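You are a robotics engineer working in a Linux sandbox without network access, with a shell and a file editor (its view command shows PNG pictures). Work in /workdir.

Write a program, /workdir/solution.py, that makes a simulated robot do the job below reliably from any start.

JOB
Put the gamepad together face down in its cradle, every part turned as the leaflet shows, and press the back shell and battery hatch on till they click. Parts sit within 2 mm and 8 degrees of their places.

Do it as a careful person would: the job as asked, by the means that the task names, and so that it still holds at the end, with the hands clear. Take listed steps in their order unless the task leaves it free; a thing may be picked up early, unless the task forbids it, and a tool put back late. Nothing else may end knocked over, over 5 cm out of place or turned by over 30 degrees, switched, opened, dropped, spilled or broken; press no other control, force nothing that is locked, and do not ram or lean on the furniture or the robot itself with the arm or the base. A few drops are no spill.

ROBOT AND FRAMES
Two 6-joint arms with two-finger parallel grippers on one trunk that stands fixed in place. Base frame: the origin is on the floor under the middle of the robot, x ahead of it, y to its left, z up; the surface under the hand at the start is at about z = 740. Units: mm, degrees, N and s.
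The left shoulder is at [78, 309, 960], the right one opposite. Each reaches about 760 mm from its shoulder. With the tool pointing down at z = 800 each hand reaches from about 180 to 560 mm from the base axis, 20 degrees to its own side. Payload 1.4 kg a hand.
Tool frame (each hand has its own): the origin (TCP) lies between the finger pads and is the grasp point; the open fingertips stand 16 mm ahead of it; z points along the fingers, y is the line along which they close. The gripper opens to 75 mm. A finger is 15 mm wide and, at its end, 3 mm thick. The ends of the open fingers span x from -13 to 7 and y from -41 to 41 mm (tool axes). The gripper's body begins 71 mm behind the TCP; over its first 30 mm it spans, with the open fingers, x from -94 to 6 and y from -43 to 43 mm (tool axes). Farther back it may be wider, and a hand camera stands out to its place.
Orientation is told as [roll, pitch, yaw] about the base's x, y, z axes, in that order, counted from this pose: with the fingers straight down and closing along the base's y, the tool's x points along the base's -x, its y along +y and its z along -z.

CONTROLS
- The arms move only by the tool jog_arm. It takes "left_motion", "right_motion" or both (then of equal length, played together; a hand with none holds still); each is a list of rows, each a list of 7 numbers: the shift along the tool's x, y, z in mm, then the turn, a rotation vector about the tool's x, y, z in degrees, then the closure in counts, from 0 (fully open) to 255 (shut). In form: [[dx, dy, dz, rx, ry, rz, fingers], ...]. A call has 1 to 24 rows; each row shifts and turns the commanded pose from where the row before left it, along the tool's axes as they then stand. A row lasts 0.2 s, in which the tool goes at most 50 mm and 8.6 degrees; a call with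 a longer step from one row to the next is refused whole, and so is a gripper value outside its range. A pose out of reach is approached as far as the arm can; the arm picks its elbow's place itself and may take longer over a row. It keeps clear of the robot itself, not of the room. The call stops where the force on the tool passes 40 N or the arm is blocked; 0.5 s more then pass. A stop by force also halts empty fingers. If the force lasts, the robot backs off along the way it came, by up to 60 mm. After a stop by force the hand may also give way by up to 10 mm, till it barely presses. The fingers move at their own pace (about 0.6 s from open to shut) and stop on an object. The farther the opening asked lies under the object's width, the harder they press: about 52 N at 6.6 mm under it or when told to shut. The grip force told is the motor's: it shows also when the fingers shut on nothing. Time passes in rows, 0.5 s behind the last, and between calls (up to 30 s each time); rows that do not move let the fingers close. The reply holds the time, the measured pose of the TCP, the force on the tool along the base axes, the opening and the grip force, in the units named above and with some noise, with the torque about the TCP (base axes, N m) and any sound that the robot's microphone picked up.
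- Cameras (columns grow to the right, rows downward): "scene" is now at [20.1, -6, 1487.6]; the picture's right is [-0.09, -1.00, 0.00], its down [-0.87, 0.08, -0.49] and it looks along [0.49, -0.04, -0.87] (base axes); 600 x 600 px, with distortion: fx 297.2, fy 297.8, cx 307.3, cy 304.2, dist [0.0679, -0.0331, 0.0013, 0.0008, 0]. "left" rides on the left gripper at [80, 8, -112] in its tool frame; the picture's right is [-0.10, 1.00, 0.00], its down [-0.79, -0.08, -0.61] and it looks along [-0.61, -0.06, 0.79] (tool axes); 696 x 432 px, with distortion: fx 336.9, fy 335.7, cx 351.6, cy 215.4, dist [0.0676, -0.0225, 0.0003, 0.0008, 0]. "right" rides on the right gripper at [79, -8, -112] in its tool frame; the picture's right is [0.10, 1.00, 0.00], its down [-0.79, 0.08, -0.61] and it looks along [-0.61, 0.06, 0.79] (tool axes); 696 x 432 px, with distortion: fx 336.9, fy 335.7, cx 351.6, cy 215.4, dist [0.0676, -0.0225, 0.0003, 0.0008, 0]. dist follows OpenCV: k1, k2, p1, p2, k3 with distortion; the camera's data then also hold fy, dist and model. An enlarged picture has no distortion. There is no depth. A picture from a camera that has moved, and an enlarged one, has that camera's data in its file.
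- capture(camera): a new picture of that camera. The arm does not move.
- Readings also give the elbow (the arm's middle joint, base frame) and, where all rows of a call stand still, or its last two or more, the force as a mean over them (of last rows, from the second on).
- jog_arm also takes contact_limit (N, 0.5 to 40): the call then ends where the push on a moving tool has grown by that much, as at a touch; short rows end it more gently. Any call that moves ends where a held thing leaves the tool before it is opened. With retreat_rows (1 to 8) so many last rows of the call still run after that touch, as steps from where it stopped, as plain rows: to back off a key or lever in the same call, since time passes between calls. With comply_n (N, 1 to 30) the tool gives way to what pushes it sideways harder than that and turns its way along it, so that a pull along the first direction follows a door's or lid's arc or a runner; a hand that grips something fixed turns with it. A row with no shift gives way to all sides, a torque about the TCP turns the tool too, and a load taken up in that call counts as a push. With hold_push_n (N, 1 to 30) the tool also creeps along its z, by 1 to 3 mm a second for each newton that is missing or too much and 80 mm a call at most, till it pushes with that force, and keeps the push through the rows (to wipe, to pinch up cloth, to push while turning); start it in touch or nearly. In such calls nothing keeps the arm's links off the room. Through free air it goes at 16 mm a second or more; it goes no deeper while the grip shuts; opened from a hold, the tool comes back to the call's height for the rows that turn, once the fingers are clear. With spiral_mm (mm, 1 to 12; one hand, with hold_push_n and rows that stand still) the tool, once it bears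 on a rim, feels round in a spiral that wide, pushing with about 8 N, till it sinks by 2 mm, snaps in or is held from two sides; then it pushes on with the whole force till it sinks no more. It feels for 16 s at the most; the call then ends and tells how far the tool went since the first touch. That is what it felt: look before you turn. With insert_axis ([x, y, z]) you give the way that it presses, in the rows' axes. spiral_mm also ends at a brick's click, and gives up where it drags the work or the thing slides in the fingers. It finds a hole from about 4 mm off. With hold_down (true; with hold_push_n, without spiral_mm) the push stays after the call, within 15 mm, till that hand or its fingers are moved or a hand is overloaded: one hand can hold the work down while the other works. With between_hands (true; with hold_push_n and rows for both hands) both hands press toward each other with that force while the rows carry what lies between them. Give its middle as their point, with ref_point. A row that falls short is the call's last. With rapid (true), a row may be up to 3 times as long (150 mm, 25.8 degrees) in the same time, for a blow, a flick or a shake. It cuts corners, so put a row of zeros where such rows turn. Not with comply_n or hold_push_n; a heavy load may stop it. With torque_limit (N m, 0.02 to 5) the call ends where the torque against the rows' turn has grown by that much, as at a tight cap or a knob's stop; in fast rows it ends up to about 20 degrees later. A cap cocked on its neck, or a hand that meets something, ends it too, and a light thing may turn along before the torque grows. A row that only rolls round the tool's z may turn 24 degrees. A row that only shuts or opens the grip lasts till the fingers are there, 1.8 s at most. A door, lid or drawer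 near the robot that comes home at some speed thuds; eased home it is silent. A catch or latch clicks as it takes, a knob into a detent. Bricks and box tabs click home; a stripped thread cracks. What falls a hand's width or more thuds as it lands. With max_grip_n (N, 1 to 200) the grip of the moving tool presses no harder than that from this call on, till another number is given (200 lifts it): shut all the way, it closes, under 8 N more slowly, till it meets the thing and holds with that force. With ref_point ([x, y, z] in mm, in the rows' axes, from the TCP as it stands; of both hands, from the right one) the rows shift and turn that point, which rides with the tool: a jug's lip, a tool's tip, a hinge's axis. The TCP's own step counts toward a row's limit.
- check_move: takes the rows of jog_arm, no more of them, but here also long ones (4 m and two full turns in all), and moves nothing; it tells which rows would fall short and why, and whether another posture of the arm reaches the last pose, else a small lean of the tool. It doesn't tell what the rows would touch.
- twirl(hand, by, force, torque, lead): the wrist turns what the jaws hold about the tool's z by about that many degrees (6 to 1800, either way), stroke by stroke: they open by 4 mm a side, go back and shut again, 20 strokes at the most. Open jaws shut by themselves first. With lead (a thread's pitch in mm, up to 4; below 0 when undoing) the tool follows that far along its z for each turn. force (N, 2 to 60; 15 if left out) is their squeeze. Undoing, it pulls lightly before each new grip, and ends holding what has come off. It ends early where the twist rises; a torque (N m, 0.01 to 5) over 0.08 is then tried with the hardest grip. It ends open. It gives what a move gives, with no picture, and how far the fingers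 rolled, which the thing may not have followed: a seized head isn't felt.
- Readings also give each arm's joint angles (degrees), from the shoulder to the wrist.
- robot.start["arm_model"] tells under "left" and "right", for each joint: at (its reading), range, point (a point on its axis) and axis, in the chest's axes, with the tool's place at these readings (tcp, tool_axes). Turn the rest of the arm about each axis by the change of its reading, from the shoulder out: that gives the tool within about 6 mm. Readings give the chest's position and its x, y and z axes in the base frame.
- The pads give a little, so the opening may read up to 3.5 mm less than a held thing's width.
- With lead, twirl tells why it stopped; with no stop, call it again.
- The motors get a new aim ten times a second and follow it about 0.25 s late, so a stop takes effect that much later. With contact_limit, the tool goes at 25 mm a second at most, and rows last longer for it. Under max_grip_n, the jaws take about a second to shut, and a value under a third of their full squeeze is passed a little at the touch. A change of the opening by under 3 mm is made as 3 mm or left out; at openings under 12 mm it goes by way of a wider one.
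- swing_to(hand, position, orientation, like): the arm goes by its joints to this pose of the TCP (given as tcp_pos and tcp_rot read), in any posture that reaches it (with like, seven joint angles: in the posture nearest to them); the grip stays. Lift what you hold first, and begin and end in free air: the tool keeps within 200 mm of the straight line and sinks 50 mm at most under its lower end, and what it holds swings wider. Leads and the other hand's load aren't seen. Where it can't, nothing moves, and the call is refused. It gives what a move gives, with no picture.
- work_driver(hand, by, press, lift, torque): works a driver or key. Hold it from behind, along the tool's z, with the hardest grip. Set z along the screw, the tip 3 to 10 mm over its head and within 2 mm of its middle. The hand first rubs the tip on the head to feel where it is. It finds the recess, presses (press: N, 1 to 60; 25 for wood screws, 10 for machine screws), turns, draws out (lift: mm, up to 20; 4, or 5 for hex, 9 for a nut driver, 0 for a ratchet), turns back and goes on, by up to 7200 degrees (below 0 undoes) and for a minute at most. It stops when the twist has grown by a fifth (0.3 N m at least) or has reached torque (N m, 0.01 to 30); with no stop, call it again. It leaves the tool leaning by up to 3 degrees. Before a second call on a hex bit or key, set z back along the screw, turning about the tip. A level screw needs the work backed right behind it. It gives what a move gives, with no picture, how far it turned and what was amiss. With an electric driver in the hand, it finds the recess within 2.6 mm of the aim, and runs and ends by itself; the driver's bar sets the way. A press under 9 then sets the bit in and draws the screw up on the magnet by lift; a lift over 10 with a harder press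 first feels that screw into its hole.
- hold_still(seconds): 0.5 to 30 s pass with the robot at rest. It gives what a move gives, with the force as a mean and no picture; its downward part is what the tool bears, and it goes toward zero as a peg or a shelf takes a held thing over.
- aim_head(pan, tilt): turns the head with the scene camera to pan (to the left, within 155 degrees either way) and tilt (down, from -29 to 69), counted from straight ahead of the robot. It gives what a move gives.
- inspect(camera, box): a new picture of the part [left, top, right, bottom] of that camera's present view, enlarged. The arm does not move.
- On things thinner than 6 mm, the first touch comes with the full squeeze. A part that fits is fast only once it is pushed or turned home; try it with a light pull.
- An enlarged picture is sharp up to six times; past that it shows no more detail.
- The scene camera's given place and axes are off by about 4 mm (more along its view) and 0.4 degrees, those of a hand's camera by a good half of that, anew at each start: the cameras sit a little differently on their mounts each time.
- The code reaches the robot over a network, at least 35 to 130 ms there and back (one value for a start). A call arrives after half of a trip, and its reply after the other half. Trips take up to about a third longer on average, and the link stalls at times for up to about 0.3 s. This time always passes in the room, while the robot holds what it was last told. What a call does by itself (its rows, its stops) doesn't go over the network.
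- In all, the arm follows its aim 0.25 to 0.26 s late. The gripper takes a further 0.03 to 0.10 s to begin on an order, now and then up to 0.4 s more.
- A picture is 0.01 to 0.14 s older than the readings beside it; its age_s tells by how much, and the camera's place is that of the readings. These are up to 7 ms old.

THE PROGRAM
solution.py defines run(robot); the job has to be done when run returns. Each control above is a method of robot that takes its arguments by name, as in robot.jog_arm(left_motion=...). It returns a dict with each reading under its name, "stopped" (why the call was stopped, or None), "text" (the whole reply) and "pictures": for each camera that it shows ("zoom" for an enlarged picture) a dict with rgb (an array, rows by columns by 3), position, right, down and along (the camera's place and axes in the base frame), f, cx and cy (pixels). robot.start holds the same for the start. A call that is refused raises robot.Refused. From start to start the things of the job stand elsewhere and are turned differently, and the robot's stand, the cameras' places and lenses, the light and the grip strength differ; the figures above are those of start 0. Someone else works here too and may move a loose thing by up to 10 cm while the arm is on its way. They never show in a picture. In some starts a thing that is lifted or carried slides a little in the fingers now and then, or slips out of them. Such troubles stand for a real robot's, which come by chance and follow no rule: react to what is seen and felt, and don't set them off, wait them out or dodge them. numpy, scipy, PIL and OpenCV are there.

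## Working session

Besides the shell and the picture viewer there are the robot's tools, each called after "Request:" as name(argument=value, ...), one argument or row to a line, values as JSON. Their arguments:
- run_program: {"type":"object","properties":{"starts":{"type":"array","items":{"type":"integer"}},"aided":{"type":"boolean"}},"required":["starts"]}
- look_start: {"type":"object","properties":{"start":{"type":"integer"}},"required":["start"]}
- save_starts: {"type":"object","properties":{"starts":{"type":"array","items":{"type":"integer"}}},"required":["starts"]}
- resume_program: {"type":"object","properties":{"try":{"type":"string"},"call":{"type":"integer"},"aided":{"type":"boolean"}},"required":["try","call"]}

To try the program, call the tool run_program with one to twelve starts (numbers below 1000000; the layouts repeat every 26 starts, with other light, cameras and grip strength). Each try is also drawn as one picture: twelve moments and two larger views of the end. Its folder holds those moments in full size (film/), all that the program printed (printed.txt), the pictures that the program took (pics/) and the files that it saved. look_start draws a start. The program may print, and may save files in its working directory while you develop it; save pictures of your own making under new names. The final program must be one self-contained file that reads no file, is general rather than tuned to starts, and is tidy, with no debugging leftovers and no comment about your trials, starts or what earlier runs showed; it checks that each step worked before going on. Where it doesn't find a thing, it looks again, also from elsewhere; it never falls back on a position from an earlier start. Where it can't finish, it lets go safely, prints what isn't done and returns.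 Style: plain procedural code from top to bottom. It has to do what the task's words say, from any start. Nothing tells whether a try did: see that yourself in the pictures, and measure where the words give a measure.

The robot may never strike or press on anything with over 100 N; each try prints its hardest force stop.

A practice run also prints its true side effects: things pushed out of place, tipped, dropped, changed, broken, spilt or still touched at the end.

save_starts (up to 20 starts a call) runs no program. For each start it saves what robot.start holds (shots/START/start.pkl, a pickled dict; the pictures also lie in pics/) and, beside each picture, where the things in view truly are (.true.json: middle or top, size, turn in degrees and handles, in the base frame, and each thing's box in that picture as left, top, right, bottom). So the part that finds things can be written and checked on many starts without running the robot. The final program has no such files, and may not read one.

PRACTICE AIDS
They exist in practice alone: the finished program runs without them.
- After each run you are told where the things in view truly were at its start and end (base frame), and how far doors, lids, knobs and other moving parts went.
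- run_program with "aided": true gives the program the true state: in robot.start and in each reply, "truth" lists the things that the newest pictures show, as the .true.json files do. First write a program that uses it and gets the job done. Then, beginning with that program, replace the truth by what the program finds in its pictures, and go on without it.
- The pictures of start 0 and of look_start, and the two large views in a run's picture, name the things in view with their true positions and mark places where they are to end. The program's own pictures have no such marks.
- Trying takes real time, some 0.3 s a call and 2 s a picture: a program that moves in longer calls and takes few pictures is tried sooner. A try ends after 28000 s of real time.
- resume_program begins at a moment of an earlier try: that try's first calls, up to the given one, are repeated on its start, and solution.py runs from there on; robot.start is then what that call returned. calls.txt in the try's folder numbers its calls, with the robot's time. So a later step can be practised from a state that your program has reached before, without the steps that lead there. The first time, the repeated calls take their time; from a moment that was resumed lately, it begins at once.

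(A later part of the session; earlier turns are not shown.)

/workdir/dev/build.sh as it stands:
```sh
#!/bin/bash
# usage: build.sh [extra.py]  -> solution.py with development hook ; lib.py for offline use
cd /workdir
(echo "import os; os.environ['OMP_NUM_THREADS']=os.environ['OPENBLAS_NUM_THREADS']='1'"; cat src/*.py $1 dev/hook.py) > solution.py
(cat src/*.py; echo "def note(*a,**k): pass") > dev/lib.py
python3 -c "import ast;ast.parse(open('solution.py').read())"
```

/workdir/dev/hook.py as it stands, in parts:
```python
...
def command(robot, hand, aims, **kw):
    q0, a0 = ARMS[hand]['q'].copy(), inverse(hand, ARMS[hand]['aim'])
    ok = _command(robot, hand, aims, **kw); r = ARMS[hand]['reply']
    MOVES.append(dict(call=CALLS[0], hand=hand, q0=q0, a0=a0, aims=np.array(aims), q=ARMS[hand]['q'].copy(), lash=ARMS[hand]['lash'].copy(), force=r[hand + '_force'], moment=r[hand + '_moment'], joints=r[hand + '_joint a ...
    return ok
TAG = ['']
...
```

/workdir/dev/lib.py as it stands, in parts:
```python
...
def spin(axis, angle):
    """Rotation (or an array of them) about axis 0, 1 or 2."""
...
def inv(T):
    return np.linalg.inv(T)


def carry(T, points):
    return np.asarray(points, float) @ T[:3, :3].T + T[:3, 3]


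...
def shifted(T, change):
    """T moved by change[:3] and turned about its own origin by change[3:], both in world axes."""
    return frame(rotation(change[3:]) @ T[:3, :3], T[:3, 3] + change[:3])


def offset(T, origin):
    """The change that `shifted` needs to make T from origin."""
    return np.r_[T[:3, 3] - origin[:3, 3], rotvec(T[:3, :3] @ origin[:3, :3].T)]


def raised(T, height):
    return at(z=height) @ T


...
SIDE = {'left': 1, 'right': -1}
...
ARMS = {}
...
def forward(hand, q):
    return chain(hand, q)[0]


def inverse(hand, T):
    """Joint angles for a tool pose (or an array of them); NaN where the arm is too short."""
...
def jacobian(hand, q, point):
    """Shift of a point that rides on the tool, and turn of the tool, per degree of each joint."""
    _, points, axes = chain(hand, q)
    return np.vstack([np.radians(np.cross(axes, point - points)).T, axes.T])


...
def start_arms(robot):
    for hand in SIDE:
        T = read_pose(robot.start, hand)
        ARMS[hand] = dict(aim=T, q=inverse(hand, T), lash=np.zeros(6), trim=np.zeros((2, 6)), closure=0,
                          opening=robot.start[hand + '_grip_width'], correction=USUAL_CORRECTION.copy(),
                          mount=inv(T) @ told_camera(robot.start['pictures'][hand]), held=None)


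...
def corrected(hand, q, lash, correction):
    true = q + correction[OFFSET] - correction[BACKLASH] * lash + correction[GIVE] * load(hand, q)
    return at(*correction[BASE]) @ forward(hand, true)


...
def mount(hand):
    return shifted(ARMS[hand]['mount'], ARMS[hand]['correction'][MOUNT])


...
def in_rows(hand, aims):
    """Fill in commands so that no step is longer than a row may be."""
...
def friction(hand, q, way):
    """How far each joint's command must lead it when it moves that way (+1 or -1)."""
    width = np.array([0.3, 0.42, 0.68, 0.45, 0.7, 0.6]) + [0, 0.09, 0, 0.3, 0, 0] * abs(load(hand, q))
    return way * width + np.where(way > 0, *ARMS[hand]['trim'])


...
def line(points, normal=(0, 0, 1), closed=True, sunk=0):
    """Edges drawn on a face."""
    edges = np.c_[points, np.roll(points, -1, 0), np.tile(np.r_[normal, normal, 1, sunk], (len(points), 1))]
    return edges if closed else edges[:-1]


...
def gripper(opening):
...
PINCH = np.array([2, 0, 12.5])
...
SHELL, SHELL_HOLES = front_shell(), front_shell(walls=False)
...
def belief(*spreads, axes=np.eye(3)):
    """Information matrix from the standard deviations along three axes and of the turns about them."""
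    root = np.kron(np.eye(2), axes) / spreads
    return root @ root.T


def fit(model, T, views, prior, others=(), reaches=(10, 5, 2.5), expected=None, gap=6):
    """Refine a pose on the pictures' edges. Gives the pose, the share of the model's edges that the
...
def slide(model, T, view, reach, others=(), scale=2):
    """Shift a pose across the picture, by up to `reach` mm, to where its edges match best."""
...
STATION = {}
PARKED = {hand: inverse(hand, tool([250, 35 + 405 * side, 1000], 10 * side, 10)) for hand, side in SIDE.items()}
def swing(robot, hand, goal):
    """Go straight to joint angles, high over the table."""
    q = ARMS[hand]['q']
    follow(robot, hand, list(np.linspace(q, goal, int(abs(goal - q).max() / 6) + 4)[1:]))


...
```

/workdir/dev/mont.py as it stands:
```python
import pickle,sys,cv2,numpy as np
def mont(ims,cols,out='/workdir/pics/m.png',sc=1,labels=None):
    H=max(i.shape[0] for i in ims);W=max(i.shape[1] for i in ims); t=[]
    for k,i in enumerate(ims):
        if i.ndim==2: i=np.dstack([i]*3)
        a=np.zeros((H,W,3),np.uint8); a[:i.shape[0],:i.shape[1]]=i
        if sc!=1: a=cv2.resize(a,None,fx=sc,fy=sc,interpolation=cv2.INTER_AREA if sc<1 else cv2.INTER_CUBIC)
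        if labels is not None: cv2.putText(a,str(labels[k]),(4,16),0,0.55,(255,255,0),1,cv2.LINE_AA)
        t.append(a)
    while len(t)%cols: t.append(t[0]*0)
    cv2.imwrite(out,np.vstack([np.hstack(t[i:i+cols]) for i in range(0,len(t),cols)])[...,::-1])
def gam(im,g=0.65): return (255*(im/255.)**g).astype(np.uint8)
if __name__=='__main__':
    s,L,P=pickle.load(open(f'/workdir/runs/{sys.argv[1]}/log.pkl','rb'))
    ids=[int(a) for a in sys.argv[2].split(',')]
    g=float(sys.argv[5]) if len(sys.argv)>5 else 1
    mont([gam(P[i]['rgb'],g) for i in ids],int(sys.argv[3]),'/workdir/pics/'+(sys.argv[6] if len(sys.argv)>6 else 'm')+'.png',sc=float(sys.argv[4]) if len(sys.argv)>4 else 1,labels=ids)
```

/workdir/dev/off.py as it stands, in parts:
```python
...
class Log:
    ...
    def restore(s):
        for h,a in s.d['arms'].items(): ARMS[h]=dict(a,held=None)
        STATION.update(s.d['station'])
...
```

Request:
run_program(
  starts=[0],
)

```text
start 0: the program ran to its end; ended at 367 s after 304 calls; force stops 0; side effects: none; picture: runs/018_start0/film.png
truly, at the start (base frame, mm): pad button middle [373.0, 71.0, 757.0], turned -142.0 degrees; pad button middle [369.0, 248.0, 757.0], turned 126.0 degrees; pad button middle [615.0, 226.0, 757.0], turned 110.0 degrees; home button middle [534.0, -22.0, 757.0], turned 8.0 degrees; pad button middle [505.0, 213.0, 757.0], turned -83.0 degrees; large contact pad middle [550.0, 195.0, 759.0], turned -82.0 degrees; shoulder button middle [637.0, 255.0, 756.0], turned -3.0 degrees; rumble motor middle [397.0, -165.0, 758.0], turned -80.0 degrees; menu button middle [434.0, 247.0, 757.0], turned 6.0 degrees; large contact pad middle [550.0, 125.0, 759.0], turned -102.0 degrees; shoulder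 button middle [603.0, 88.0, 756.0], turned 79.0 degrees; rumble motor middle [377.0, -230.0, 758.0], turned -138.0 degrees; direction pad middle [510.0, 254.0, 757.0], turned 42.0 degrees; small contact pad middle [615.0, 165.0, 759.0], turned -98.0 degrees; gamepad circuit board middle [600.0, -65.0, 760.0], turned -86.0 degrees; penlight cell middle [444.0, -201.0, 760.0], turned 96.0 degrees
truly, at the end (base frame, mm): pad button middle [373.0, 71.0, 757.0], turned -142.0 degrees; pad button middle [369.0, 248.0, 757.0], turned 126.0 degrees; home button middle [534.0, -22.0, 757.0], turned 8.0 degrees; menu button middle [679.0, 92.0, 747.0], turned 84.0 degrees; large contact pad middle [550.0, 195.0, 759.0], turned -82.0 degrees; shoulder button middle [637.0, 255.0, 756.0], turned -3.0 degrees; rumble motor middle [397.0, -165.0, 758.0], turned -80.0 degrees; menu button middle [434.0, 247.0, 757.0], turned 6.0 degrees; large contact pad middle [550.0, 125.0, 759.0], turned -102.0 degrees; shoulder button middle [603.0, 88.0, 756.0], turned 79.0 degrees; rumble motor middle [377.0, -230.0, 758.0], turned -138.0 degrees; direction pad middle [510.0, 254.0, 757.0], turned 42.0 degrees; small contact pad middle [615.0, 165.0, 759.0], turned -98.0 degrees; gamepad circuit board middle [600.0, -65.0, 760.0], turned -86.0 degrees; penlight cell middle [444.0, -201.0, 760.0], turned 96.0 degrees; penlight cell middle [539.0, -167.0, 757.0], turned -120.0 degrees
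real 234 cpu 3
```

```bash
cd /workdir/dev; cat > plot.py <<'E'
import numpy as np, cv2
def plots(panels,path='/workdir/pics/m.png',w=1100,h=130):
    cols=[(0,0,255),(255,0,0),(0,140,0),(0,0,0),(255,0,255),(0,150,200)]; ims=[]
    for title,series in panels:
        im=np.full((h,w,3),255,np.uint8); lo=min(np.nanmin(s) for s in series); hi=max(np.nanmax(s) for s in series); hi=max(hi,lo+1e-3)
        if lo<0<hi: y=int(h-6-(0-lo)/(hi-lo)*(h-12)); cv2.line(im,(0,y),(w,y),(210,210,210))
        for k,s in enumerate(series):
            p=np.c_[np.linspace(5,w-5,len(s)),h-6-(np.nan_to_num(s)-lo)/(hi-lo)*(h-12)]
            cv2.polylines(im,[np.int32(p*16)],False,cols[k%6],1,cv2.LINE_AA,4)
        cv2.putText(im,f'{title} [{lo:.2f},{hi:.2f}]',(5,14),0,0.45,(0,0,0),1,cv2.LINE_AA); im[-1]=120; ims.append(im)
    cv2.imwrite(path,np.vstack(ims))
E
cat > an12.py <<'E'
from off import *
from plot import plots
L=Log('018'); M=[m for m in L.d['moves'] if m['tag']]
for part,name in ((M[:150],'m'),(M[151:],'m2')):
    A=np.array([m['aims'][-1] for m in part]); Q=np.array([m['q'] for m in part]); JQ=np.array([np.array(m['joints'])[[0,1,3,4,5,6]] for m in part])
    print(Q[0],JQ[0],(JQ-Q).std(0))
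    tau=[]
    for m in part:
        J=jacobian('left',m['q'],m['pose'][:3,3]); tau.append(np.degrees(J[:3].T)@np.array(m['force'])/1000+J[3:].T@np.array(m['moment']))
    tau=np.array(tau); b=A[0]
    P=[]
    for j in range(1,4):
        P.append((f'J{j+1} aim red, q blue, joint green',[A[:,j]-b[j],Q[:,j]-b[j],JQ[:,j]-JQ[:,j].mean()+Q[:,j].mean()-b[j]]))
        P.append((f'tau{j+1}',[-tau[:,j]]))
    plots(P,f'/workdir/pics/{name}.png')
E
python3 an12.py
```

```text
[-35.16  55.01  50.76  59.71  88.3  -20.11] [35.2 55.  50.8 59.7 91.8 20.1] [0.1  0.06 0.11 0.08 0.05 0.07]
[-30.09  31.4   96.19  45.8   89.97 -17.77] [30.1 31.4 96.2 45.8 90.1 17.8] [0.11 0.04 0.07 0.07 0.08 0.11]
```

View /workdir/pics/m.png

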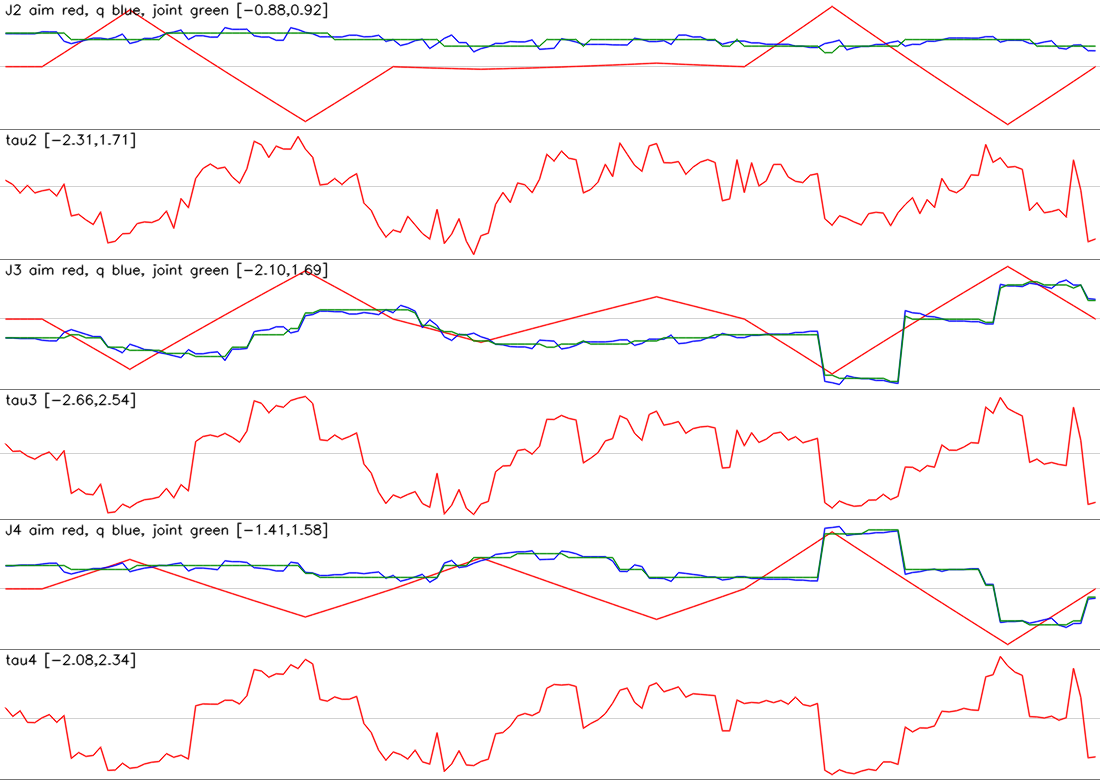

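```bash
cd /workdir/dev; cat > an13.py <<'E'
from off import *
from plot import plots
L=Log('018'); M=[m for m in L.d['moves'] if m['tag']]
part=M[151:]
A=np.array([m['aims'][-1] for m in part]); Q=np.array([m['q'] for m in part]); R=spin(2,A[0,0])
F=np.array([m['force'] for m in part])@R; Mo=np.array([m['moment'] for m in part])@R
C=np.array([offset(m['aim'],part[0]['aim']) for m in part]); X=np.array([offset(m['pose'],part[0]['aim']) for m in part])
plots([('radial',[(C[:,:3]@R)[:,0],(X[:,:3]@R)[:,0]]),('z',[C[:,2],X[:,2]]),('pitch',[(C[:,3:]@R)[:,1],(X[:,3:]@R)[:,1]]),('Fr',[F[:,0]]),('Fz',[F[:,2]]),('My',[Mo[:,1]]),('J3 J4',[Q[:,2]-A[0,2],Q[:,3]-A[0,3]])],h=110)
E
python3 an13.py
```

```text
(no output)
```

View /workdir/pics/m.png

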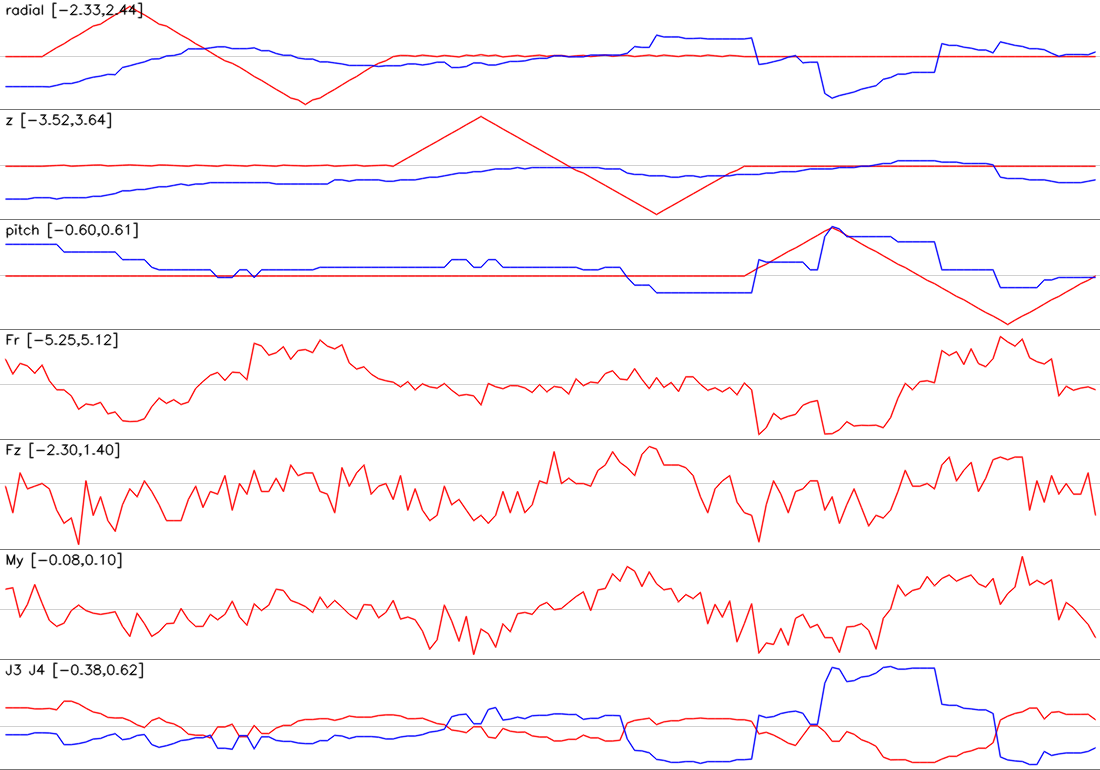

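```bash
cd /workdir; cat > dev/r4.py <<'E'
def run(robot):
    start_arms(robot); rng=np.random.default_rng(1)
    for hand in SIDE: swing(robot, hand, PARKED[hand])
    hand='left'; E=np.eye(6)
    for base in (np.array([-35,55,55,55,88,-20.]),np.array([-30,33,98,42,90,-18.])):
        base=inverse(hand,raised(forward(hand,base),25))
        swing(robot,hand,base); W=friction(hand,base,np.ones(6))
        go=lambda *a: command(robot,hand,in_rows(hand,[base+x for x in a]))
        for k in range(120):
            q=ARMS[hand]['q']-base
            way=rng.choice([-1,1],6); way=np.where(q>1,-1,np.where(q<-1,1,way)); step=rng.choice([0.1,0.2,0.3,0.5,0.8,1.3],6)
            x=q+way*(W+step); z=-0.45*way[1]*E[1]; v=k%4; TAG[0]=f'v{v}'
            x0=q+way*W*0.8; x1=(x0+x)/2
            if v==0: go(x0,x1,x,x)
            if v==1: go(x0,x1,x+z,x)
            if v==2: go(x0,x1+z,x,x+z,x,x+z,x)
            if v==3: go(x+z,x)
E
dev/build.sh dev/r4.py
```

```text
(no output)
```

Request:
run_program(
  starts=[0,2],
)

```text
start 0: the program ran to its end; ended at 360 s after 244 calls; force stops 0; side effects: none; picture: runs/019_start0/film.png
truly, at the start (base frame, mm): pad button middle [373.0, 71.0, 757.0], turned -142.0 degrees; pad button middle [369.0, 248.0, 757.0], turned 126.0 degrees; pad button middle [615.0, 226.0, 757.0], turned 110.0 degrees; home button middle [534.0, -22.0, 757.0], turned 8.0 degrees; pad button middle [505.0, 213.0, 757.0], turned -83.0 degrees; large contact pad middle [550.0, 195.0, 759.0], turned -82.0 degrees; shoulder button middle [637.0, 255.0, 756.0], turned -3.0 degrees; rumble motor middle [397.0, -165.0, 758.0], turned -80.0 degrees; menu button middle [434.0, 247.0, 757.0], turned 6.0 degrees; large contact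 pad middle [550.0, 125.0, 759.0], turned -102.0 degrees; shoulder button middle [603.0, 88.0, 756.0], turned 79.0 degrees; rumble motor middle [377.0, -230.0, 758.0], turned -138.0 degrees; direction pad middle [510.0, 254.0, 757.0], turned 42.0 degrees; small contact pad middle [615.0, 165.0, 759.0], turned -98.0 degrees; gamepad circuit board middle [600.0, -65.0, 760.0], turned -86.0 degrees; penlight cell middle [444.0, -201.0, 760.0], turned 96.0 degrees
truly, at the end (base frame, mm): pad button middle [373.0, 71.0, 757.0], turned -142.0 degrees; pad button middle [369.0, 248.0, 757.0], turned 126.0 degrees; pad button middle [615.0, 226.0, 757.0], turned 110.0 degrees; home button middle [534.0, -22.0, 757.0], turned 8.0 degrees; menu button middle [679.0, 92.0, 747.0], turned 84.0 degrees; large contact pad middle [550.0, 195.0, 759.0], turned -82.0 degrees; shoulder button middle [637.0, 255.0, 756.0], turned -3.0 degrees; rumble motor middle [397.0, -165.0, 758.0], turned -80.0 degrees; menu button middle [434.0, 247.0, 757.0], turned 6.0 degrees; large contact pad middle [550.0, 125.0, 759.0], turned -102.0 degrees; shoulder button middle [603.0, 88.0, 756.0], turned 79.0 degrees; rumble motor middle [377.0, -230.0, 758.0], turned -138.0 degrees; direction pad middle [510.0, 254.0, 757.0], turned 42.0 degrees; small contact pad middle [615.0, 165.0, 759.0], turned -98.0 degrees; gamepad circuit board middle [600.0, -65.0, 760.0], turned -86.0 degrees; penlight cell middle [444.0, -201.0, 760.0], turned 96.0 degrees
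real 312 cpu 3

start 2: the program ran to its end; ended at 376 s after 244 calls; force stops 0; side effects: none; picture: runs/019_start2/film.png
truly, at the start (base frame, mm): pad button middle [243.0, 246.0, 747.0], turned 119.0 degrees; pad button middle [282.0, 138.0, 757.0], turned 91.0 degrees; pad button middle [406.0, 256.0, 757.0], turned -1.0 degrees; home button middle [464.0, 154.0, 757.0], turned 130.0 degrees; pad button middle [430.0, 122.0, 757.0], turned 1.0 degrees; menu button middle [312.0, 352.0, 757.0], turned 51.0 degrees; large contact pad middle [450.0, 295.0, 759.0], turned -82.0 degrees; shoulder button middle [442.0, 26.0, 756.0], turned 80.0 degrees; rumble motor middle [273.0, -152.0, 758.0], turned 5.0 degrees; menu button middle [457.0, 351.0, 757.0], turned -67.0 degrees; large contact pad middle [450.0, 225.0, 759.0], turned -102.0 degrees; shoulder button middle [495.0, 204.0, 756.0], turned 83.0 degrees; rumble motor middle [472.0, -148.0, 758.0], turned 105.0 degrees; direction pad middle [395.0, 338.0, 757.0], turned 22.0 degrees; small contact pad middle [515.0, 265.0, 759.0], turned -98.0 degrees; gamepad circuit board middle [500.0, 35.0, 760.0], turned -86.0 degrees
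truly, at the end (base frame, mm): pad button middle [243.0, 246.0, 747.0], turned 119.0 degrees; pad button middle [282.0, 138.0, 757.0], turned 91.0 degrees; pad button middle [406.0, 256.0, 757.0], turned -1.0 degrees; home button middle [464.0, 154.0, 757.0], turned 130.0 degrees; pad button middle [430.0, 122.0, 757.0], turned 1.0 degrees; menu button middle [312.0, 352.0, 757.0], turned 51.0 degrees; large contact pad middle [450.0, 295.0, 759.0], turned -82.0 degrees; shoulder button middle [442.0, 26.0, 756.0], turned 80.0 degrees; rumble motor middle [273.0, -152.0, 758.0], turned 5.0 degrees; menu button middle [457.0, 351.0, 757.0], turned -67.0 degrees; large contact pad middle [450.0, 225.0, 759.0], turned -102.0 degrees; shoulder button middle [495.0, 204.0, 756.0], turned 83.0 degrees; rumble motor middle [472.0, -148.0, 758.0], turned 105.0 degrees; direction pad middle [395.0, 338.0, 757.0], turned 22.0 degrees; small contact pad middle [515.0, 265.0, 759.0], turned -98.0 degrees; gamepad circuit board middle [500.0, 35.0, 760.0], turned -86.0 degrees
real 330 cpu 3
```

```bash
cd /workdir/dev; cat > an14.py <<'E'
from off import *
for run in sys.argv[1:]:
    L=Log(run); M=[m for m in L.d['moves'] if m['tag']]; L.restore()
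    for part in (M[:len(M)//2],M[len(M)//2:]):
      for tag in sorted({m['tag'] for m in part}):
        S=[m for m in part if m['tag']==tag]
        A=np.array([m['aims'][-1] for m in S]); Q=np.array([m['q'] for m in S]); Q0=np.array([m['q0'] for m in S]); way=np.sign(A-Q0)
        W=friction('left',Q[0],np.ones(6)); res=np.zeros_like(A); out=[]
        for j in range(6):
            step=abs(A-Q0)[:,j]-W[j]; X=np.c_[way[:,j],np.ones(len(A)),way[:,j]*(step-0.5)]; c=np.linalg.lstsq(X,(A-Q)[:,j],rcond=None)[0]; res[:,j]=(A-Q)[:,j]-X@c; out.append(c)
        J=jacobian('left',Q[0],carry(S[0]['pose'],PINCH)); R=spin(2,Q[0,0]); out=np.array(out)
        print(run[-6:],tag,'lag',out[:,0],'slope',out[:,2],'sd',res.std(0),'xyz',(res@J[:3].T@R).std(0))
      print(W)
E
python3 an14.py 019_start0 019_start2
```

```text
start0 v0 lag [0.28 1.57 0.46 0.49 0.68 0.41] slope [ 0.07  0.24  0.06  0.35 -0.01  0.07] sd [0.1  0.23 0.38 0.21 0.12 0.11] xyz [1.63 0.92 2.65]
start0 v1 lag [0.29 1.67 0.53 0.39 0.67 0.44] slope [ 0.04  0.52 -0.19  0.17  0.14  0.05] sd [0.1  0.17 0.29 0.2  0.1  0.1 ] xyz [1.09 0.92 1.98]
start0 v2 lag [0.3  1.59 0.1  0.18 0.65 0.43] slope [ 0.03  0.34 -0.01 -0.02  0.07 -0.01] sd [0.11 0.18 0.38 0.27 0.11 0.08] xyz [0.96 0.99 1.82]
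start0 v3 lag [0.27 1.57 0.37 0.34 0.72 0.46] slope [-0.    0.29  0.18  0.16  0.05  0.07] sd [0.11 0.24 0.38 0.23 0.1  0.13] xyz [1.44 0.92 2.66]
[0.31 1.48 0.66 0.53 0.7  0.54]
start0 v0 lag [0.32 1.24 0.62 0.36 0.72 0.49] slope [0.13 0.17 0.02 0.09 0.14 0.07] sd [0.13 0.14 0.16 0.15 0.13 0.12] xyz [0.66 0.8  0.82]
start0 v1 lag [0.37 1.38 0.65 0.42 0.7  0.46] slope [0.11 0.35 0.22 0.04 0.07 0.12] sd [0.09 0.14 0.16 0.16 0.09 0.09] xyz [0.75 0.64 1.05]
start0 v2 lag [0.32 1.36 0.56 0.35 0.67 0.38] slope [ 0.09  0.2  -0.06  0.04  0.13  0.02] sd [0.1  0.15 0.16 0.1  0.08 0.1 ] xyz [0.73 0.65 0.84]
start0 v3 lag [0.36 1.19 0.59 0.46 0.69 0.48] slope [-0.03  0.01 -0.   -0.    0.08  0.04] sd [0.08 0.16 0.18 0.16 0.08 0.11] xyz [0.88 0.5  1.  ]
[0.31 1.19 0.66 0.49 0.7  0.54]
start2 v0 lag [0.22 1.68 0.49 0.56 0.6  0.54] slope [ 0.01  0.32  0.46 -0.11  0.08  0.11] sd [0.12 0.28 0.71 0.32 0.09 0.14] xyz [2.25 1.05 2.57]
start2 v1 lag [0.24 1.72 0.35 0.56 0.5  0.54] slope [0.   0.32 0.37 0.55 0.12 0.1 ] sd [0.11 0.3  0.52 0.24 0.09 0.1 ] xyz [1.72 0.84 2.43]
start2 v2 lag [0.22 1.56 0.38 0.33 0.46 0.51] slope [-0.03  0.08 -0.67  0.33  0.13  0.07] sd [0.11 0.24 0.56 0.32 0.11 0.12] xyz [1.93 1.02 2.8 ]
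start2 v3 lag [0.24 1.47 0.35 0.51 0.55 0.6 ] slope [-0.01  0.03  0.64  0.11  0.03  0.  ] sd [0.12 0.22 0.47 0.23 0.1  0.15] xyz [1.7  1.05 2.2 ]
[0.34 1.63 0.66 0.55 0.67 0.62]
start2 v0 lag [0.27 1.28 0.74 0.49 0.55 0.55] slope [0.02 0.08 0.05 0.2  0.05 0.07] sd [0.12 0.18 0.19 0.18 0.12 0.13] xyz [0.95 0.81 0.93]
start2 v1 lag [0.29 1.38 0.61 0.57 0.51 0.51] slope [0.1  0.22 0.28 0.08 0.12 0.1 ] sd [0.09 0.15 0.2  0.19 0.11 0.11] xyz [0.92 0.51 0.98]
start2 v2 lag [0.28 1.39 0.57 0.41 0.52 0.5 ] slope [ 0.06 -0.08 -0.04 -0.03  0.07  0.04] sd [0.09 0.15 0.2  0.19 0.09 0.1 ] xyz [0.86 0.63 0.99]
start2 v3 lag [0.26 1.3  0.64 0.55 0.54 0.55] slope [ 0.04  0.01  0.   -0.    0.15  0.08] sd [0.14 0.17 0.33 0.18 0.08 0.14] xyz [1.33 0.92 0.98]
[0.34 1.35 0.66 0.49 0.67 0.62]
```

```bash
cd /workdir/dev; cat > an15.py <<'E'
from off import *
from plot import plots
P=[]
for run in ('019_start0','019_start2'):
    L=Log(run); M=[m for m in L.d['moves'] if m['tag']]; L.restore()
    S=M[:120]
    A=np.array([m['aims'][-1] for m in S]); A0=np.array([m['a0'] for m in S]); Q=np.array([m['q'] for m in S]); Q0=np.array([m['q0'] for m in S]); way=np.sign(A-Q0)
    res=np.zeros_like(A)
    for j in range(6):
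        X=np.c_[way[:,j],np.ones(len(A))]; c=np.linalg.lstsq(X,(A-Q)[:,j],rcond=None)[0]; res[:,j]=(A-Q)[:,j]-X@c
    print(np.corrcoef(res.T)); print('auto',[np.corrcoef(res[1:,j],res[:-1,j])[0,1].round(2) for j in range(6)])
    for name,X in (('way',way),('dA',A-A0),('dA1',A-np.array([m['aims'][0] for m in S])),('A',A-A.mean(0))):
        X=np.c_[X,np.ones(len(X))]; c=np.linalg.lstsq(X,res,rcond=None)[0]; print(name,(res-X@c).std(0),'J3 coef',c[:,2])
    P+=[('res J2 J3 J4',[res[:,1],res[:,2],res[:,3]]),('res J1 5 6',[res[:,0],res[:,4],res[:,5]])]
plots(P,h=170)
E
python3 an15.py
```

```text
[[ 1.   -0.03 -0.06  0.07  0.15  0.03]
 [-0.03  1.   -0.12  0.27 -0.    0.12]
 [-0.06 -0.12  1.   -0.63  0.01  0.11]
 [ 0.07  0.27 -0.63  1.   -0.13 -0.14]
 [ 0.15 -0.    0.01 -0.13  1.    0.22]
 [ 0.03  0.12  0.11 -0.14  0.22  1.  ]]
auto [np.float64(0.01), np.float64(-0.08), np.float64(0.03), np.float64(-0.0), np.float64(0.06), np.float64(-0.04)]
way [0.1  0.23 0.36 0.24 0.11 0.11] J3 coef [-0.03 -0.2   0.01 -0.01  0.01 -0.02 -0.12]
dA [0.1  0.24 0.35 0.24 0.11 0.11] J3 coef [-0.03 -0.08 -0.    0.01  0.03 -0.01 -0.  ]
dA1 [0.1  0.24 0.36 0.23 0.11 0.11] J3 coef [-0.09 -0.19  0.   -0.02 -0.04 -0.01 -0.09]
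A [0.1  0.25 0.35 0.24 0.11 0.11] J3 coef [-0.09 -0.09  0.04  0.03 -0.01 -0.04  0.  ]
[[ 1.   -0.19  0.19 -0.1   0.23  0.34]
 [-0.19  1.   -0.52  0.41 -0.11 -0.09]
 [ 0.19 -0.52  1.   -0.66  0.02  0.18]
 [-0.1   0.41 -0.66  1.   -0.07 -0.18]
 [ 0.23 -0.11  0.02 -0.07  1.    0.26]
 [ 0.34 -0.09  0.18 -0.18  0.26  1.  ]]
auto [np.float64(0.27), np.float64(-0.01), np.float64(0.18), np.float64(0.16), np.float64(-0.03), np.float64(0.03)]
way [0.11 0.28 0.58 0.29 0.11 0.13] J3 coef [-0.04 -0.18 -0.03 -0.12  0.11 -0.   -0.05]
dA [0.11 0.28 0.6  0.31 0.11 0.13] J3 coef [-0.09 -0.04 -0.04 -0.07  0.05  0.01 -0.  ]
dA1 [0.11 0.27 0.55 0.29 0.11 0.13] J3 coef [-0.14 -0.22 -0.04 -0.25  0.12 -0.07 -0.07]
A [0.11 0.29 0.6  0.3  0.11 0.13] J3 coef [ 0.06 -0.07 -0.01  0.06  0.03 -0.04 -0.  ]
```

View /workdir/pics/m.png

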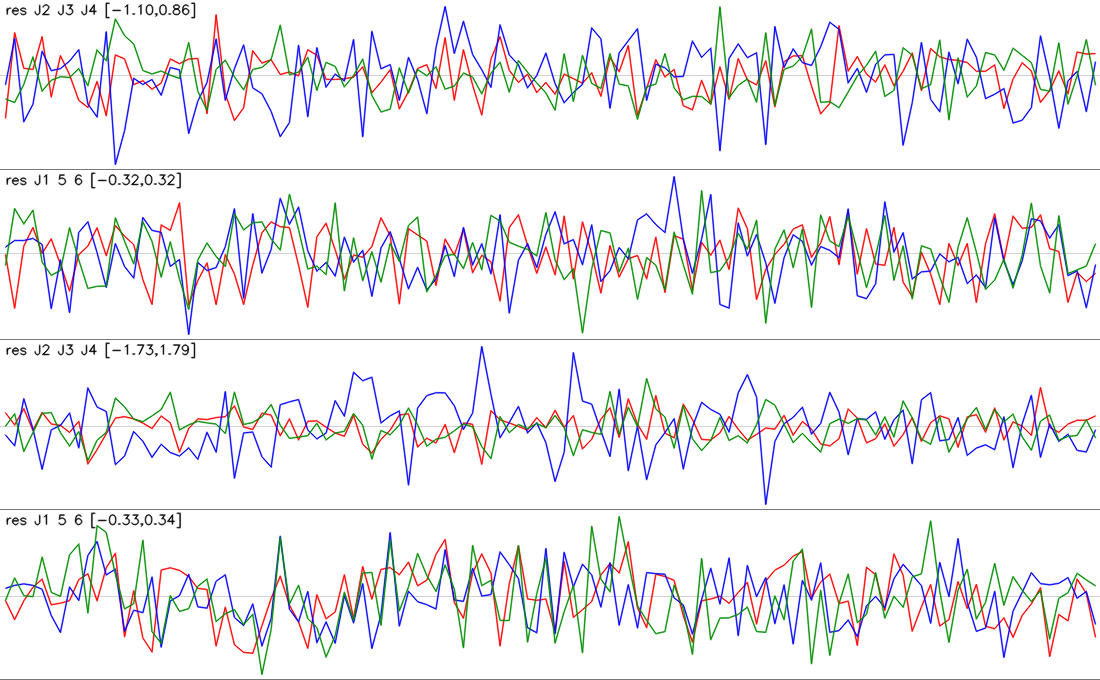

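```bash
cd /workdir; cat > dev/r5.py <<'E'
def run(robot):
    start_arms(robot); rng=np.random.default_rng(1)
    for hand in SIDE: swing(robot, hand, PARKED[hand])
    hand='left'; E=np.eye(6)
    base=inverse(hand,raised(forward(hand,np.array([-35,55,58,55,88,-20.])),40))
    swing(robot,hand,base); T0=forward(hand,base); R=spin(2,base[0]); d=np.array([2,4,4,3,3,3.])
    for v in range(4):
        for k in range(36):
            c=0.04*k*E[4] if v<3 else 0.15*k*E[0]
            x=inverse(hand,shifted(T0,np.r_[R@c[:3],R@c[3:]]))
            TAG[0]=f'v{v}'
            rows={0:[.5,1,1,.4,0],1:[.5,1,1,.7,.4,.2,.1,.05,.02,0],2:[.5,1,1,.5,.2,0,0,0],3:[.5,1,1,.4,0]}[v]
            command(robot,hand,in_rows(hand,[x-d*s for s in rows]))
E
dev/build.sh dev/r5.py
```

```text
(no output)
```

Request:
run_program(
  starts=[0],
)

```text
start 0: the program ran to its end; ended at 297 s after 147 calls; force stops 0; side effects: none; picture: runs/020_start0/film.png
truly, at the start (base frame, mm): pad button middle [373.0, 71.0, 757.0], turned -142.0 degrees; pad button middle [369.0, 248.0, 757.0], turned 126.0 degrees; pad button middle [615.0, 226.0, 757.0], turned 110.0 degrees; home button middle [534.0, -22.0, 757.0], turned 8.0 degrees; pad button middle [505.0, 213.0, 757.0], turned -83.0 degrees; large contact pad middle [550.0, 195.0, 759.0], turned -82.0 degrees; shoulder button middle [637.0, 255.0, 756.0], turned -3.0 degrees; rumble motor middle [397.0, -165.0, 758.0], turned -80.0 degrees; menu button middle [434.0, 247.0, 757.0], turned 6.0 degrees; large contact pad middle [550.0, 125.0, 759.0], turned -102.0 degrees; shoulder button middle [603.0, 88.0, 756.0], turned 79.0 degrees; rumble motor middle [377.0, -230.0, 758.0], turned -138.0 degrees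; direction pad middle [510.0, 254.0, 757.0], turned 42.0 degrees; small contact pad middle [615.0, 165.0, 759.0], turned -98.0 degrees; gamepad circuit board middle [600.0, -65.0, 760.0], turned -86.0 degrees; penlight cell middle [444.0, -201.0, 760.0], turned 96.0 degrees
truly, at the end (base frame, mm): pad button middle [373.0, 71.0, 757.0], turned -142.0 degrees; pad button middle [369.0, 248.0, 757.0], turned 126.0 degrees; home button middle [534.0, -22.0, 757.0], turned 8.0 degrees; menu button middle [679.0, 92.0, 747.0], turned 84.0 degrees; large contact pad middle [550.0, 195.0, 759.0], turned -82.0 degrees; shoulder button middle [637.0, 255.0, 756.0], turned -3.0 degrees; rumble motor middle [397.0, -165.0, 758.0], turned -80.0 degrees; large contact pad middle [550.0, 125.0, 759.0], turned -102.0 degrees; shoulder button middle [603.0, 88.0, 756.0], turned 79.0 degrees; rumble motor middle [377.0, -230.0, 758.0], turned -138.0 degrees; small contact pad middle [615.0, 165.0, 759.0], turned -98.0 degrees; gamepad circuit board middle [600.0, -65.0, 760.0], turned -86.0 degrees; penlight cell middle [444.0, -201.0, 760.0], turned 96.0 degrees; penlight cell middle [539.0, -167.0, 757.0], turned -120.0 degrees; gamepad back shell middle [583.0, -319.0, 760.0], turned -46.0 degrees; battery hatch middle [432.0, -320.0, 758.0], turned 35.0 degrees
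real 212 cpu 3
```

```bash
cd /workdir/dev; cat > an16.py <<'E'
from off import *
from plot import plots
P=[]
L=Log('020'); M=[m for m in L.d['moves'] if m['tag']]; L.restore()
A=np.array([m['aims'][-1] for m in M]); Q=np.array([m['q'] for m in M]); F=np.array([m['force'] for m in M])
plots([(f'A-Q J{j+1}',[(A-Q)[:,j]]) for j in range(6)]+[('A3',[A[:,2]])],h=110)
E
python3 an16.py
```

```text
(no output)
```

View /workdir/pics/m.png

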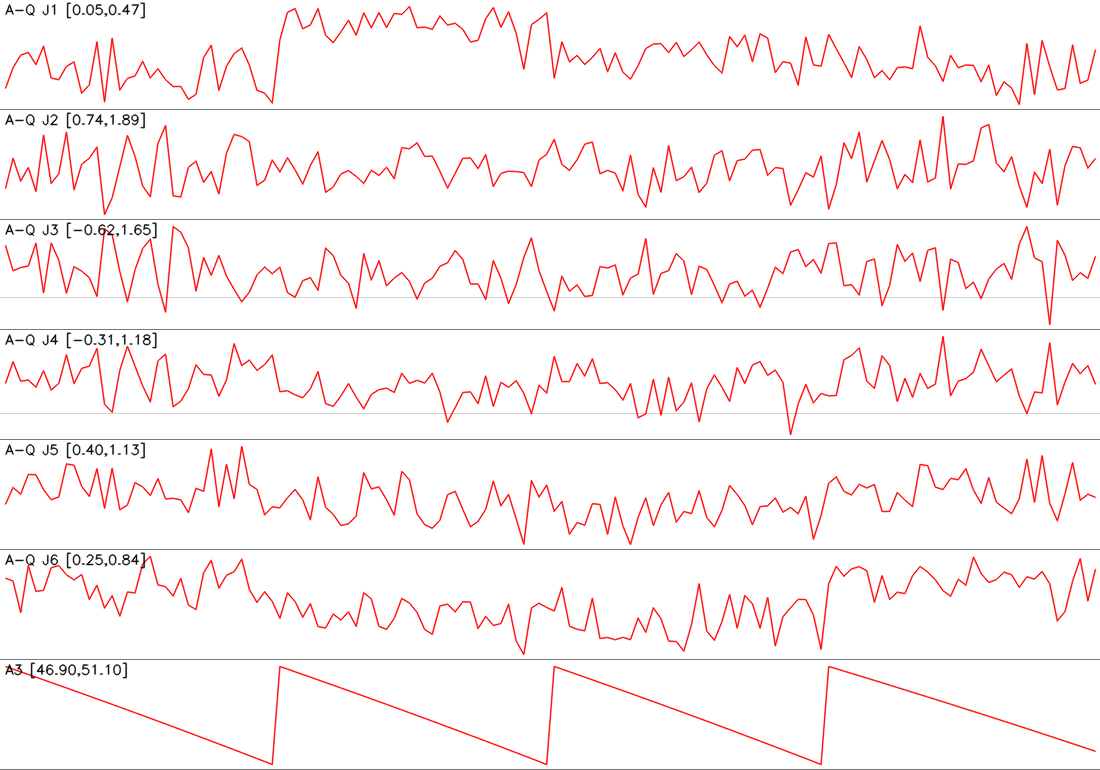

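```bash
cd /workdir/dev; cat > an17.py <<'E'
from off import *
L=Log(sys.argv[1]); M=[m for m in L.d['moves'] if m['tag']]; L.restore()
for tag in sorted({m['tag'] for m in M}):
    S=[m for m in M if m['tag']==tag][1:]
    A=np.array([m['aims'][-1] for m in S]); Q=np.array([m['q'] for m in S]); R=spin(2,Q[0,0])
    X=np.array([offset(m['pose'],m['aim']) for m in S]); X=np.c_[X[:,:3]@R,X[:,3:]@R]
    print(tag,'q sd',(A-Q).std(0),'tcp sd',X.std(0),'mean',X.mean(0))
    if len(sys.argv)>2: print(np.corrcoef(X.T))
E
python3 an17.py 020 c; grep -n "dither" -r *.py | head; ls ../runs/009*/ ../runs/010* ../runs/011*
```

```text
v0 q sd [0.08 0.27 0.51 0.27 0.13 0.1 ] tcp sd [0.95 0.51 1.02 0.12 0.19 0.09] mean [ 7.48  0.29 13.93  0.66 -2.59  0.64]
[[ 1.    0.09  0.54 -0.44 -0.69  0.15]
 [ 0.09  1.   -0.13 -0.21  0.04  0.23]
 [ 0.54 -0.13  1.   -0.22 -0.79  0.15]
 [-0.44 -0.21 -0.22  1.    0.35  0.06]
 [-0.69  0.04 -0.79  0.35  1.   -0.13]
 [ 0.15  0.23  0.15  0.06 -0.13  1.  ]]
v1 q sd [0.05 0.15 0.39 0.18 0.14 0.09] tcp sd [1.29 0.35 1.52 0.12 0.32 0.08] mean [ 5.54 -1.7  12.9   0.59 -2.12  0.23]
[[ 1.    0.24  0.91  0.11 -0.95  0.04]
 [ 0.24  1.    0.22  0.13 -0.15  0.1 ]
 [ 0.91  0.22  1.    0.13 -0.95  0.22]
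 [ 0.11  0.13  0.13  1.   -0.1   0.31]
 [-0.95 -0.15 -0.95 -0.1   1.   -0.04]
 [ 0.04  0.1   0.22  0.31 -0.04  1.  ]]
v2 q sd [0.06 0.2  0.37 0.27 0.11 0.11] tcp sd [1.24 0.44 1.43 0.1  0.35 0.1 ] mean [ 5.69 -0.71 12.69  0.54 -2.14  0.31]
[[ 1.    0.24  0.87  0.14 -0.94 -0.2 ]
 [ 0.24  1.    0.3   0.11 -0.2   0.02]
 [ 0.87  0.3   1.    0.08 -0.9  -0.23]
 [ 0.14  0.11  0.08  1.   -0.08  0.04]
 [-0.94 -0.2  -0.9  -0.08  1.    0.22]
 [-0.2   0.02 -0.23  0.04  0.22  1.  ]]
v3 q sd [0.07 0.25 0.5  0.27 0.12 0.09] tcp sd [0.86 0.49 1.3  0.11 0.21 0.08] mean [ 7.29  0.09 14.26  0.63 -2.57  0.65]
[[ 1.    0.13  0.76  0.12 -0.71  0.06]
 [ 0.13  1.    0.08 -0.2  -0.05  0.21]
 [ 0.76  0.08  1.    0.15 -0.9   0.16]
 [ 0.12 -0.2   0.15  1.   -0.05 -0.2 ]
 [-0.71 -0.05 -0.9  -0.05  1.   -0.21]
 [ 0.06  0.21  0.16 -0.2  -0.21  1.  ]]
../runs/009_start0/:
calls.txt
film
film.png
log.pkl
pics
printed.txt
solution.py

../runs/010_start0:
calls.txt
film
film.png
log.pkl
pics
printed.txt
solution.py

../runs/011_start0:
calls.txt
film
film.png
pics
printed.txt
solution.py
```

```bash
cd /workdir; sed -n '/^def run/,$p' runs/011_start0/solution.py | head -50; cat runs/011_start0/printed.txt | head -40; grep plan runs/015*/notes.txt | cut -c1-170 | head -30
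```

```text
def run(robot):
    r=robot.jog_arm(left_motion=[[-10,0,0,0,0,0,0]]*3,right_motion=[[-10,0,0,0,0,0,0]]*3)
    for a,b,rapid in ((0.04,0.04,False),(0.14,0.14,False),(0.44,0.004,False),(0.44,0.44,True)):
        A={h:pose_of(r,h) for h in SIDE}
        for i in range(3): r=robot.jog_arm(left_motion=[[-a,0,0,0,0,0,0]]*24,right_motion=[[0,0,0,0,0,b,0]]*24,rapid=rapid)
        print(a*72,b*72,[np.round(rowof(A[h],pose_of(r,h),0),2) for h in SIDE],r['t'])
2.88 2.88 [array([-0.29, -0.6 , -0.81,  0.  ,  0.  ,  0.  ,  0.  ]), array([-0.8 , -0.89, -1.31,  0.  ,  0.18,  1.3 ,  0.  ])] 17.4
10.080000000000002 10.080000000000002 [array([-5.61,  1.06,  0.34,  0.1 ,  0.1 , -0.1 ,  0.  ]), array([-4.08e+00,  7.90e-01,  0.00e+00,  7.00e-02, -1.00e-02,  1.01e+01,
        0.00e+00])] 33.5
31.68 0.28800000000000003 [array([-28.3 ,   0.26,  -0.59,   0.  ,   0.  ,   0.  ,   0.  ]), array([ 0.14, -0.85,  0.39, -0.  ,  0.1 ,  0.2 ,  0.  ])] 49.7
31.68 31.68 [array([-29.5 ,   0.04,  -0.31,   0.  ,  -0.1 ,  -0.  ,   0.  ]), array([ 1.16,  0.74,  4.21,  0.91,  0.71, 31.6 ,  0.  ])] 65.8
c60 plan yellow button left True cost=1.99 pick=1.05 lift=1.02 width=13.20 q=[-25.73 44.28 90 37.27 89.73 -12.6] lean=[-4.41 -0.06]
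c63 plan yellow button left True cost=1.61 pick=0.67 lift=1.02 width=13.20 q=[-25.45 44.71 89.03 38.52 89.82 -13.35] lean=[-3.71 -0.02]
c106 plan green button left True cost=3.18 pick=0.82 lift=2.50 width=13.20 q=[-11.57 29.55 130.31 33.15 93.68 -9.8] lean=[17.39 0.57]
c109 plan green button left True cost=3.03 pick=0.60 lift=2.50 width=13.20 q=[-7.67 31.13 129.07 35.44 96.43 -14.11] lean=[20.56 0.08]
c142 plan red button left True cost=1.25 pick=0.73 lift=0.60 width=13.20 q=[-36.66 25.56 123.86 27.28 90.65 -7.57] lean=[0.83 0.24]
c145 plan red button left True cost=1.73 pick=1.24 lift=1.12 width=13.20 q=[-33.75 29.86 119 32.95 92.65 -17.64] lean=[6.25 0.17]
c171 plan purple button left True cost=3.24 pick=1.20 lift=2.50 width=13.20 q=[9.3 40.71 106.1 38.89 108.58 -63.61] lean=[20.22 1.62]
c174 plan purple button left True cost=2.66 pick=0.63 lift=2.50 width=13.20 q=[9.64 37.64 110.88 34.19 109.29 -68.57] lean=[19.73 0.28]
c227 plan menu button left True cost=1.68 pick=0.88 lift=2.16 width=9.00 q=[23.2 34.81 116.02 40.4 97.73 -25.16] lean=[16.83 0.82]
c230 plan menu button left True cost=1.25 pick=0.70 lift=1.22 width=9.00 q=[19.68 24.48 127.54 28.42 92.34 -29.6] lean=[4.75 1.01]
c260 plan menu button left True cost=1.85 pick=1.29 lift=0.70 width=9.00 q=[2.04 44.4 91.69 44.19 92.16 70.71] lean=[0.26 -4.64]
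c263 plan menu button left True cost=1.31 pick=0.74 lift=0.70 width=9.00 q=[1.34 39.6 99.86 34.92 90.81 69.65] lean=[-0.61 1.34]
c289 plan white button left True cost=2.72 pick=0.91 lift=0.60 width=13.20 q=[-20.52 53.15 74.04 49.27 90.75 0.12] lean=[0.61 0.01]
c292 plan white button left True cost=2.51 pick=0.71 lift=0.60 width=13.20 q=[-21.11 53.77 72.75 50.42 90.78 5.8] lean=[1.08 -0.11]
c321 plan direction pad left True cost=1.33 pick=0.63 lift=1.12 width=31.00 q=[9.5 39.8 100.82 41.18 91.96 -11.13] lean=[6.07 0.13]
c324 plan direction pad left True cost=1.23 pick=0.53 lift=1.12 width=31.00 q=[9.62 38.93 102.34 39.45 91.66 -12.1] lean=[4.96 0.26]
c345 plan direction pad left True cost=1.29 pick=0.59 lift=1.12 width=31.00 q=[3.33 38.13 104.07 39.33 91.85 -8.14] lean=[5.78 -0.13]
c348 plan direction pad left True cost=1.20 pick=0.51 lift=1.12 width=31.00 q=[3.43 37.63 104.81 38.5 91.83 -9.27] lean=[5.2 -0.11]
```

```bash
cd /workdir/dev; cat > an18.py <<'E'
from off import *
from plot import plots
P=[]
for run in ('017_start0','017_start2'):
  L=Log(run); M=L.d['moves']; L.restore()
  V={v['call']:v['n'] for v in L.views if 'q' in v}
  for hand in SIDE:
    D=[];Q=[];A=[]
    for m in M:
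        if m['tag'].startswith('joint') and m['hand']==hand and m['call']+1 in V:
            v=L[V[m['call']+1]]; T0=corrected(hand,v['q'],0,ARMS[hand]['correction']); v['pose']=T0@mount(hand); v['blockers']=[(gripper(75),T0)]
            T,_=slide(SHELL,STATION['cradle'],v,5,(),2)
            T,s,_=fit(SHELL,T,[v],belief(2,2,2,.3,.3,.3),(),(6,4,2.5),STATION['cradle'])
            Tt=STATION['cradle']@inv(T)@T0; R=spin(2,v['q'][0]); p=carry(T0,PINCH)
            d=np.r_[(carry(Tt,PINCH)-p)@R,offset(Tt,T0)[3:]@R,s]; D.append(d); Q.append(v['q']); A.append(m['aims'][-1])
    D=np.array(D);Q=np.array(Q);A=np.array(A); pickle.dump((D,Q,A),open(f'/tmp/j_{run}_{hand}.pkl','wb'))
    print(D[:,6].min())
    P+=[(f'{run} {hand} q1 q5/3 q4/3',[Q[:,0]-Q[0,0],(Q[:,4]-Q[0,4])/3,(Q[:,3]-Q[0,3])/3]),('true-read: radial red, lateral blue, z green',[D[:,0],D[:,1],D[:,2]])]
plots(P,h=110)
E
python3 an18.py
```

```text
0.7567482848901937
0.690899114530071
0.7515703114862842
0.665045280177233
```

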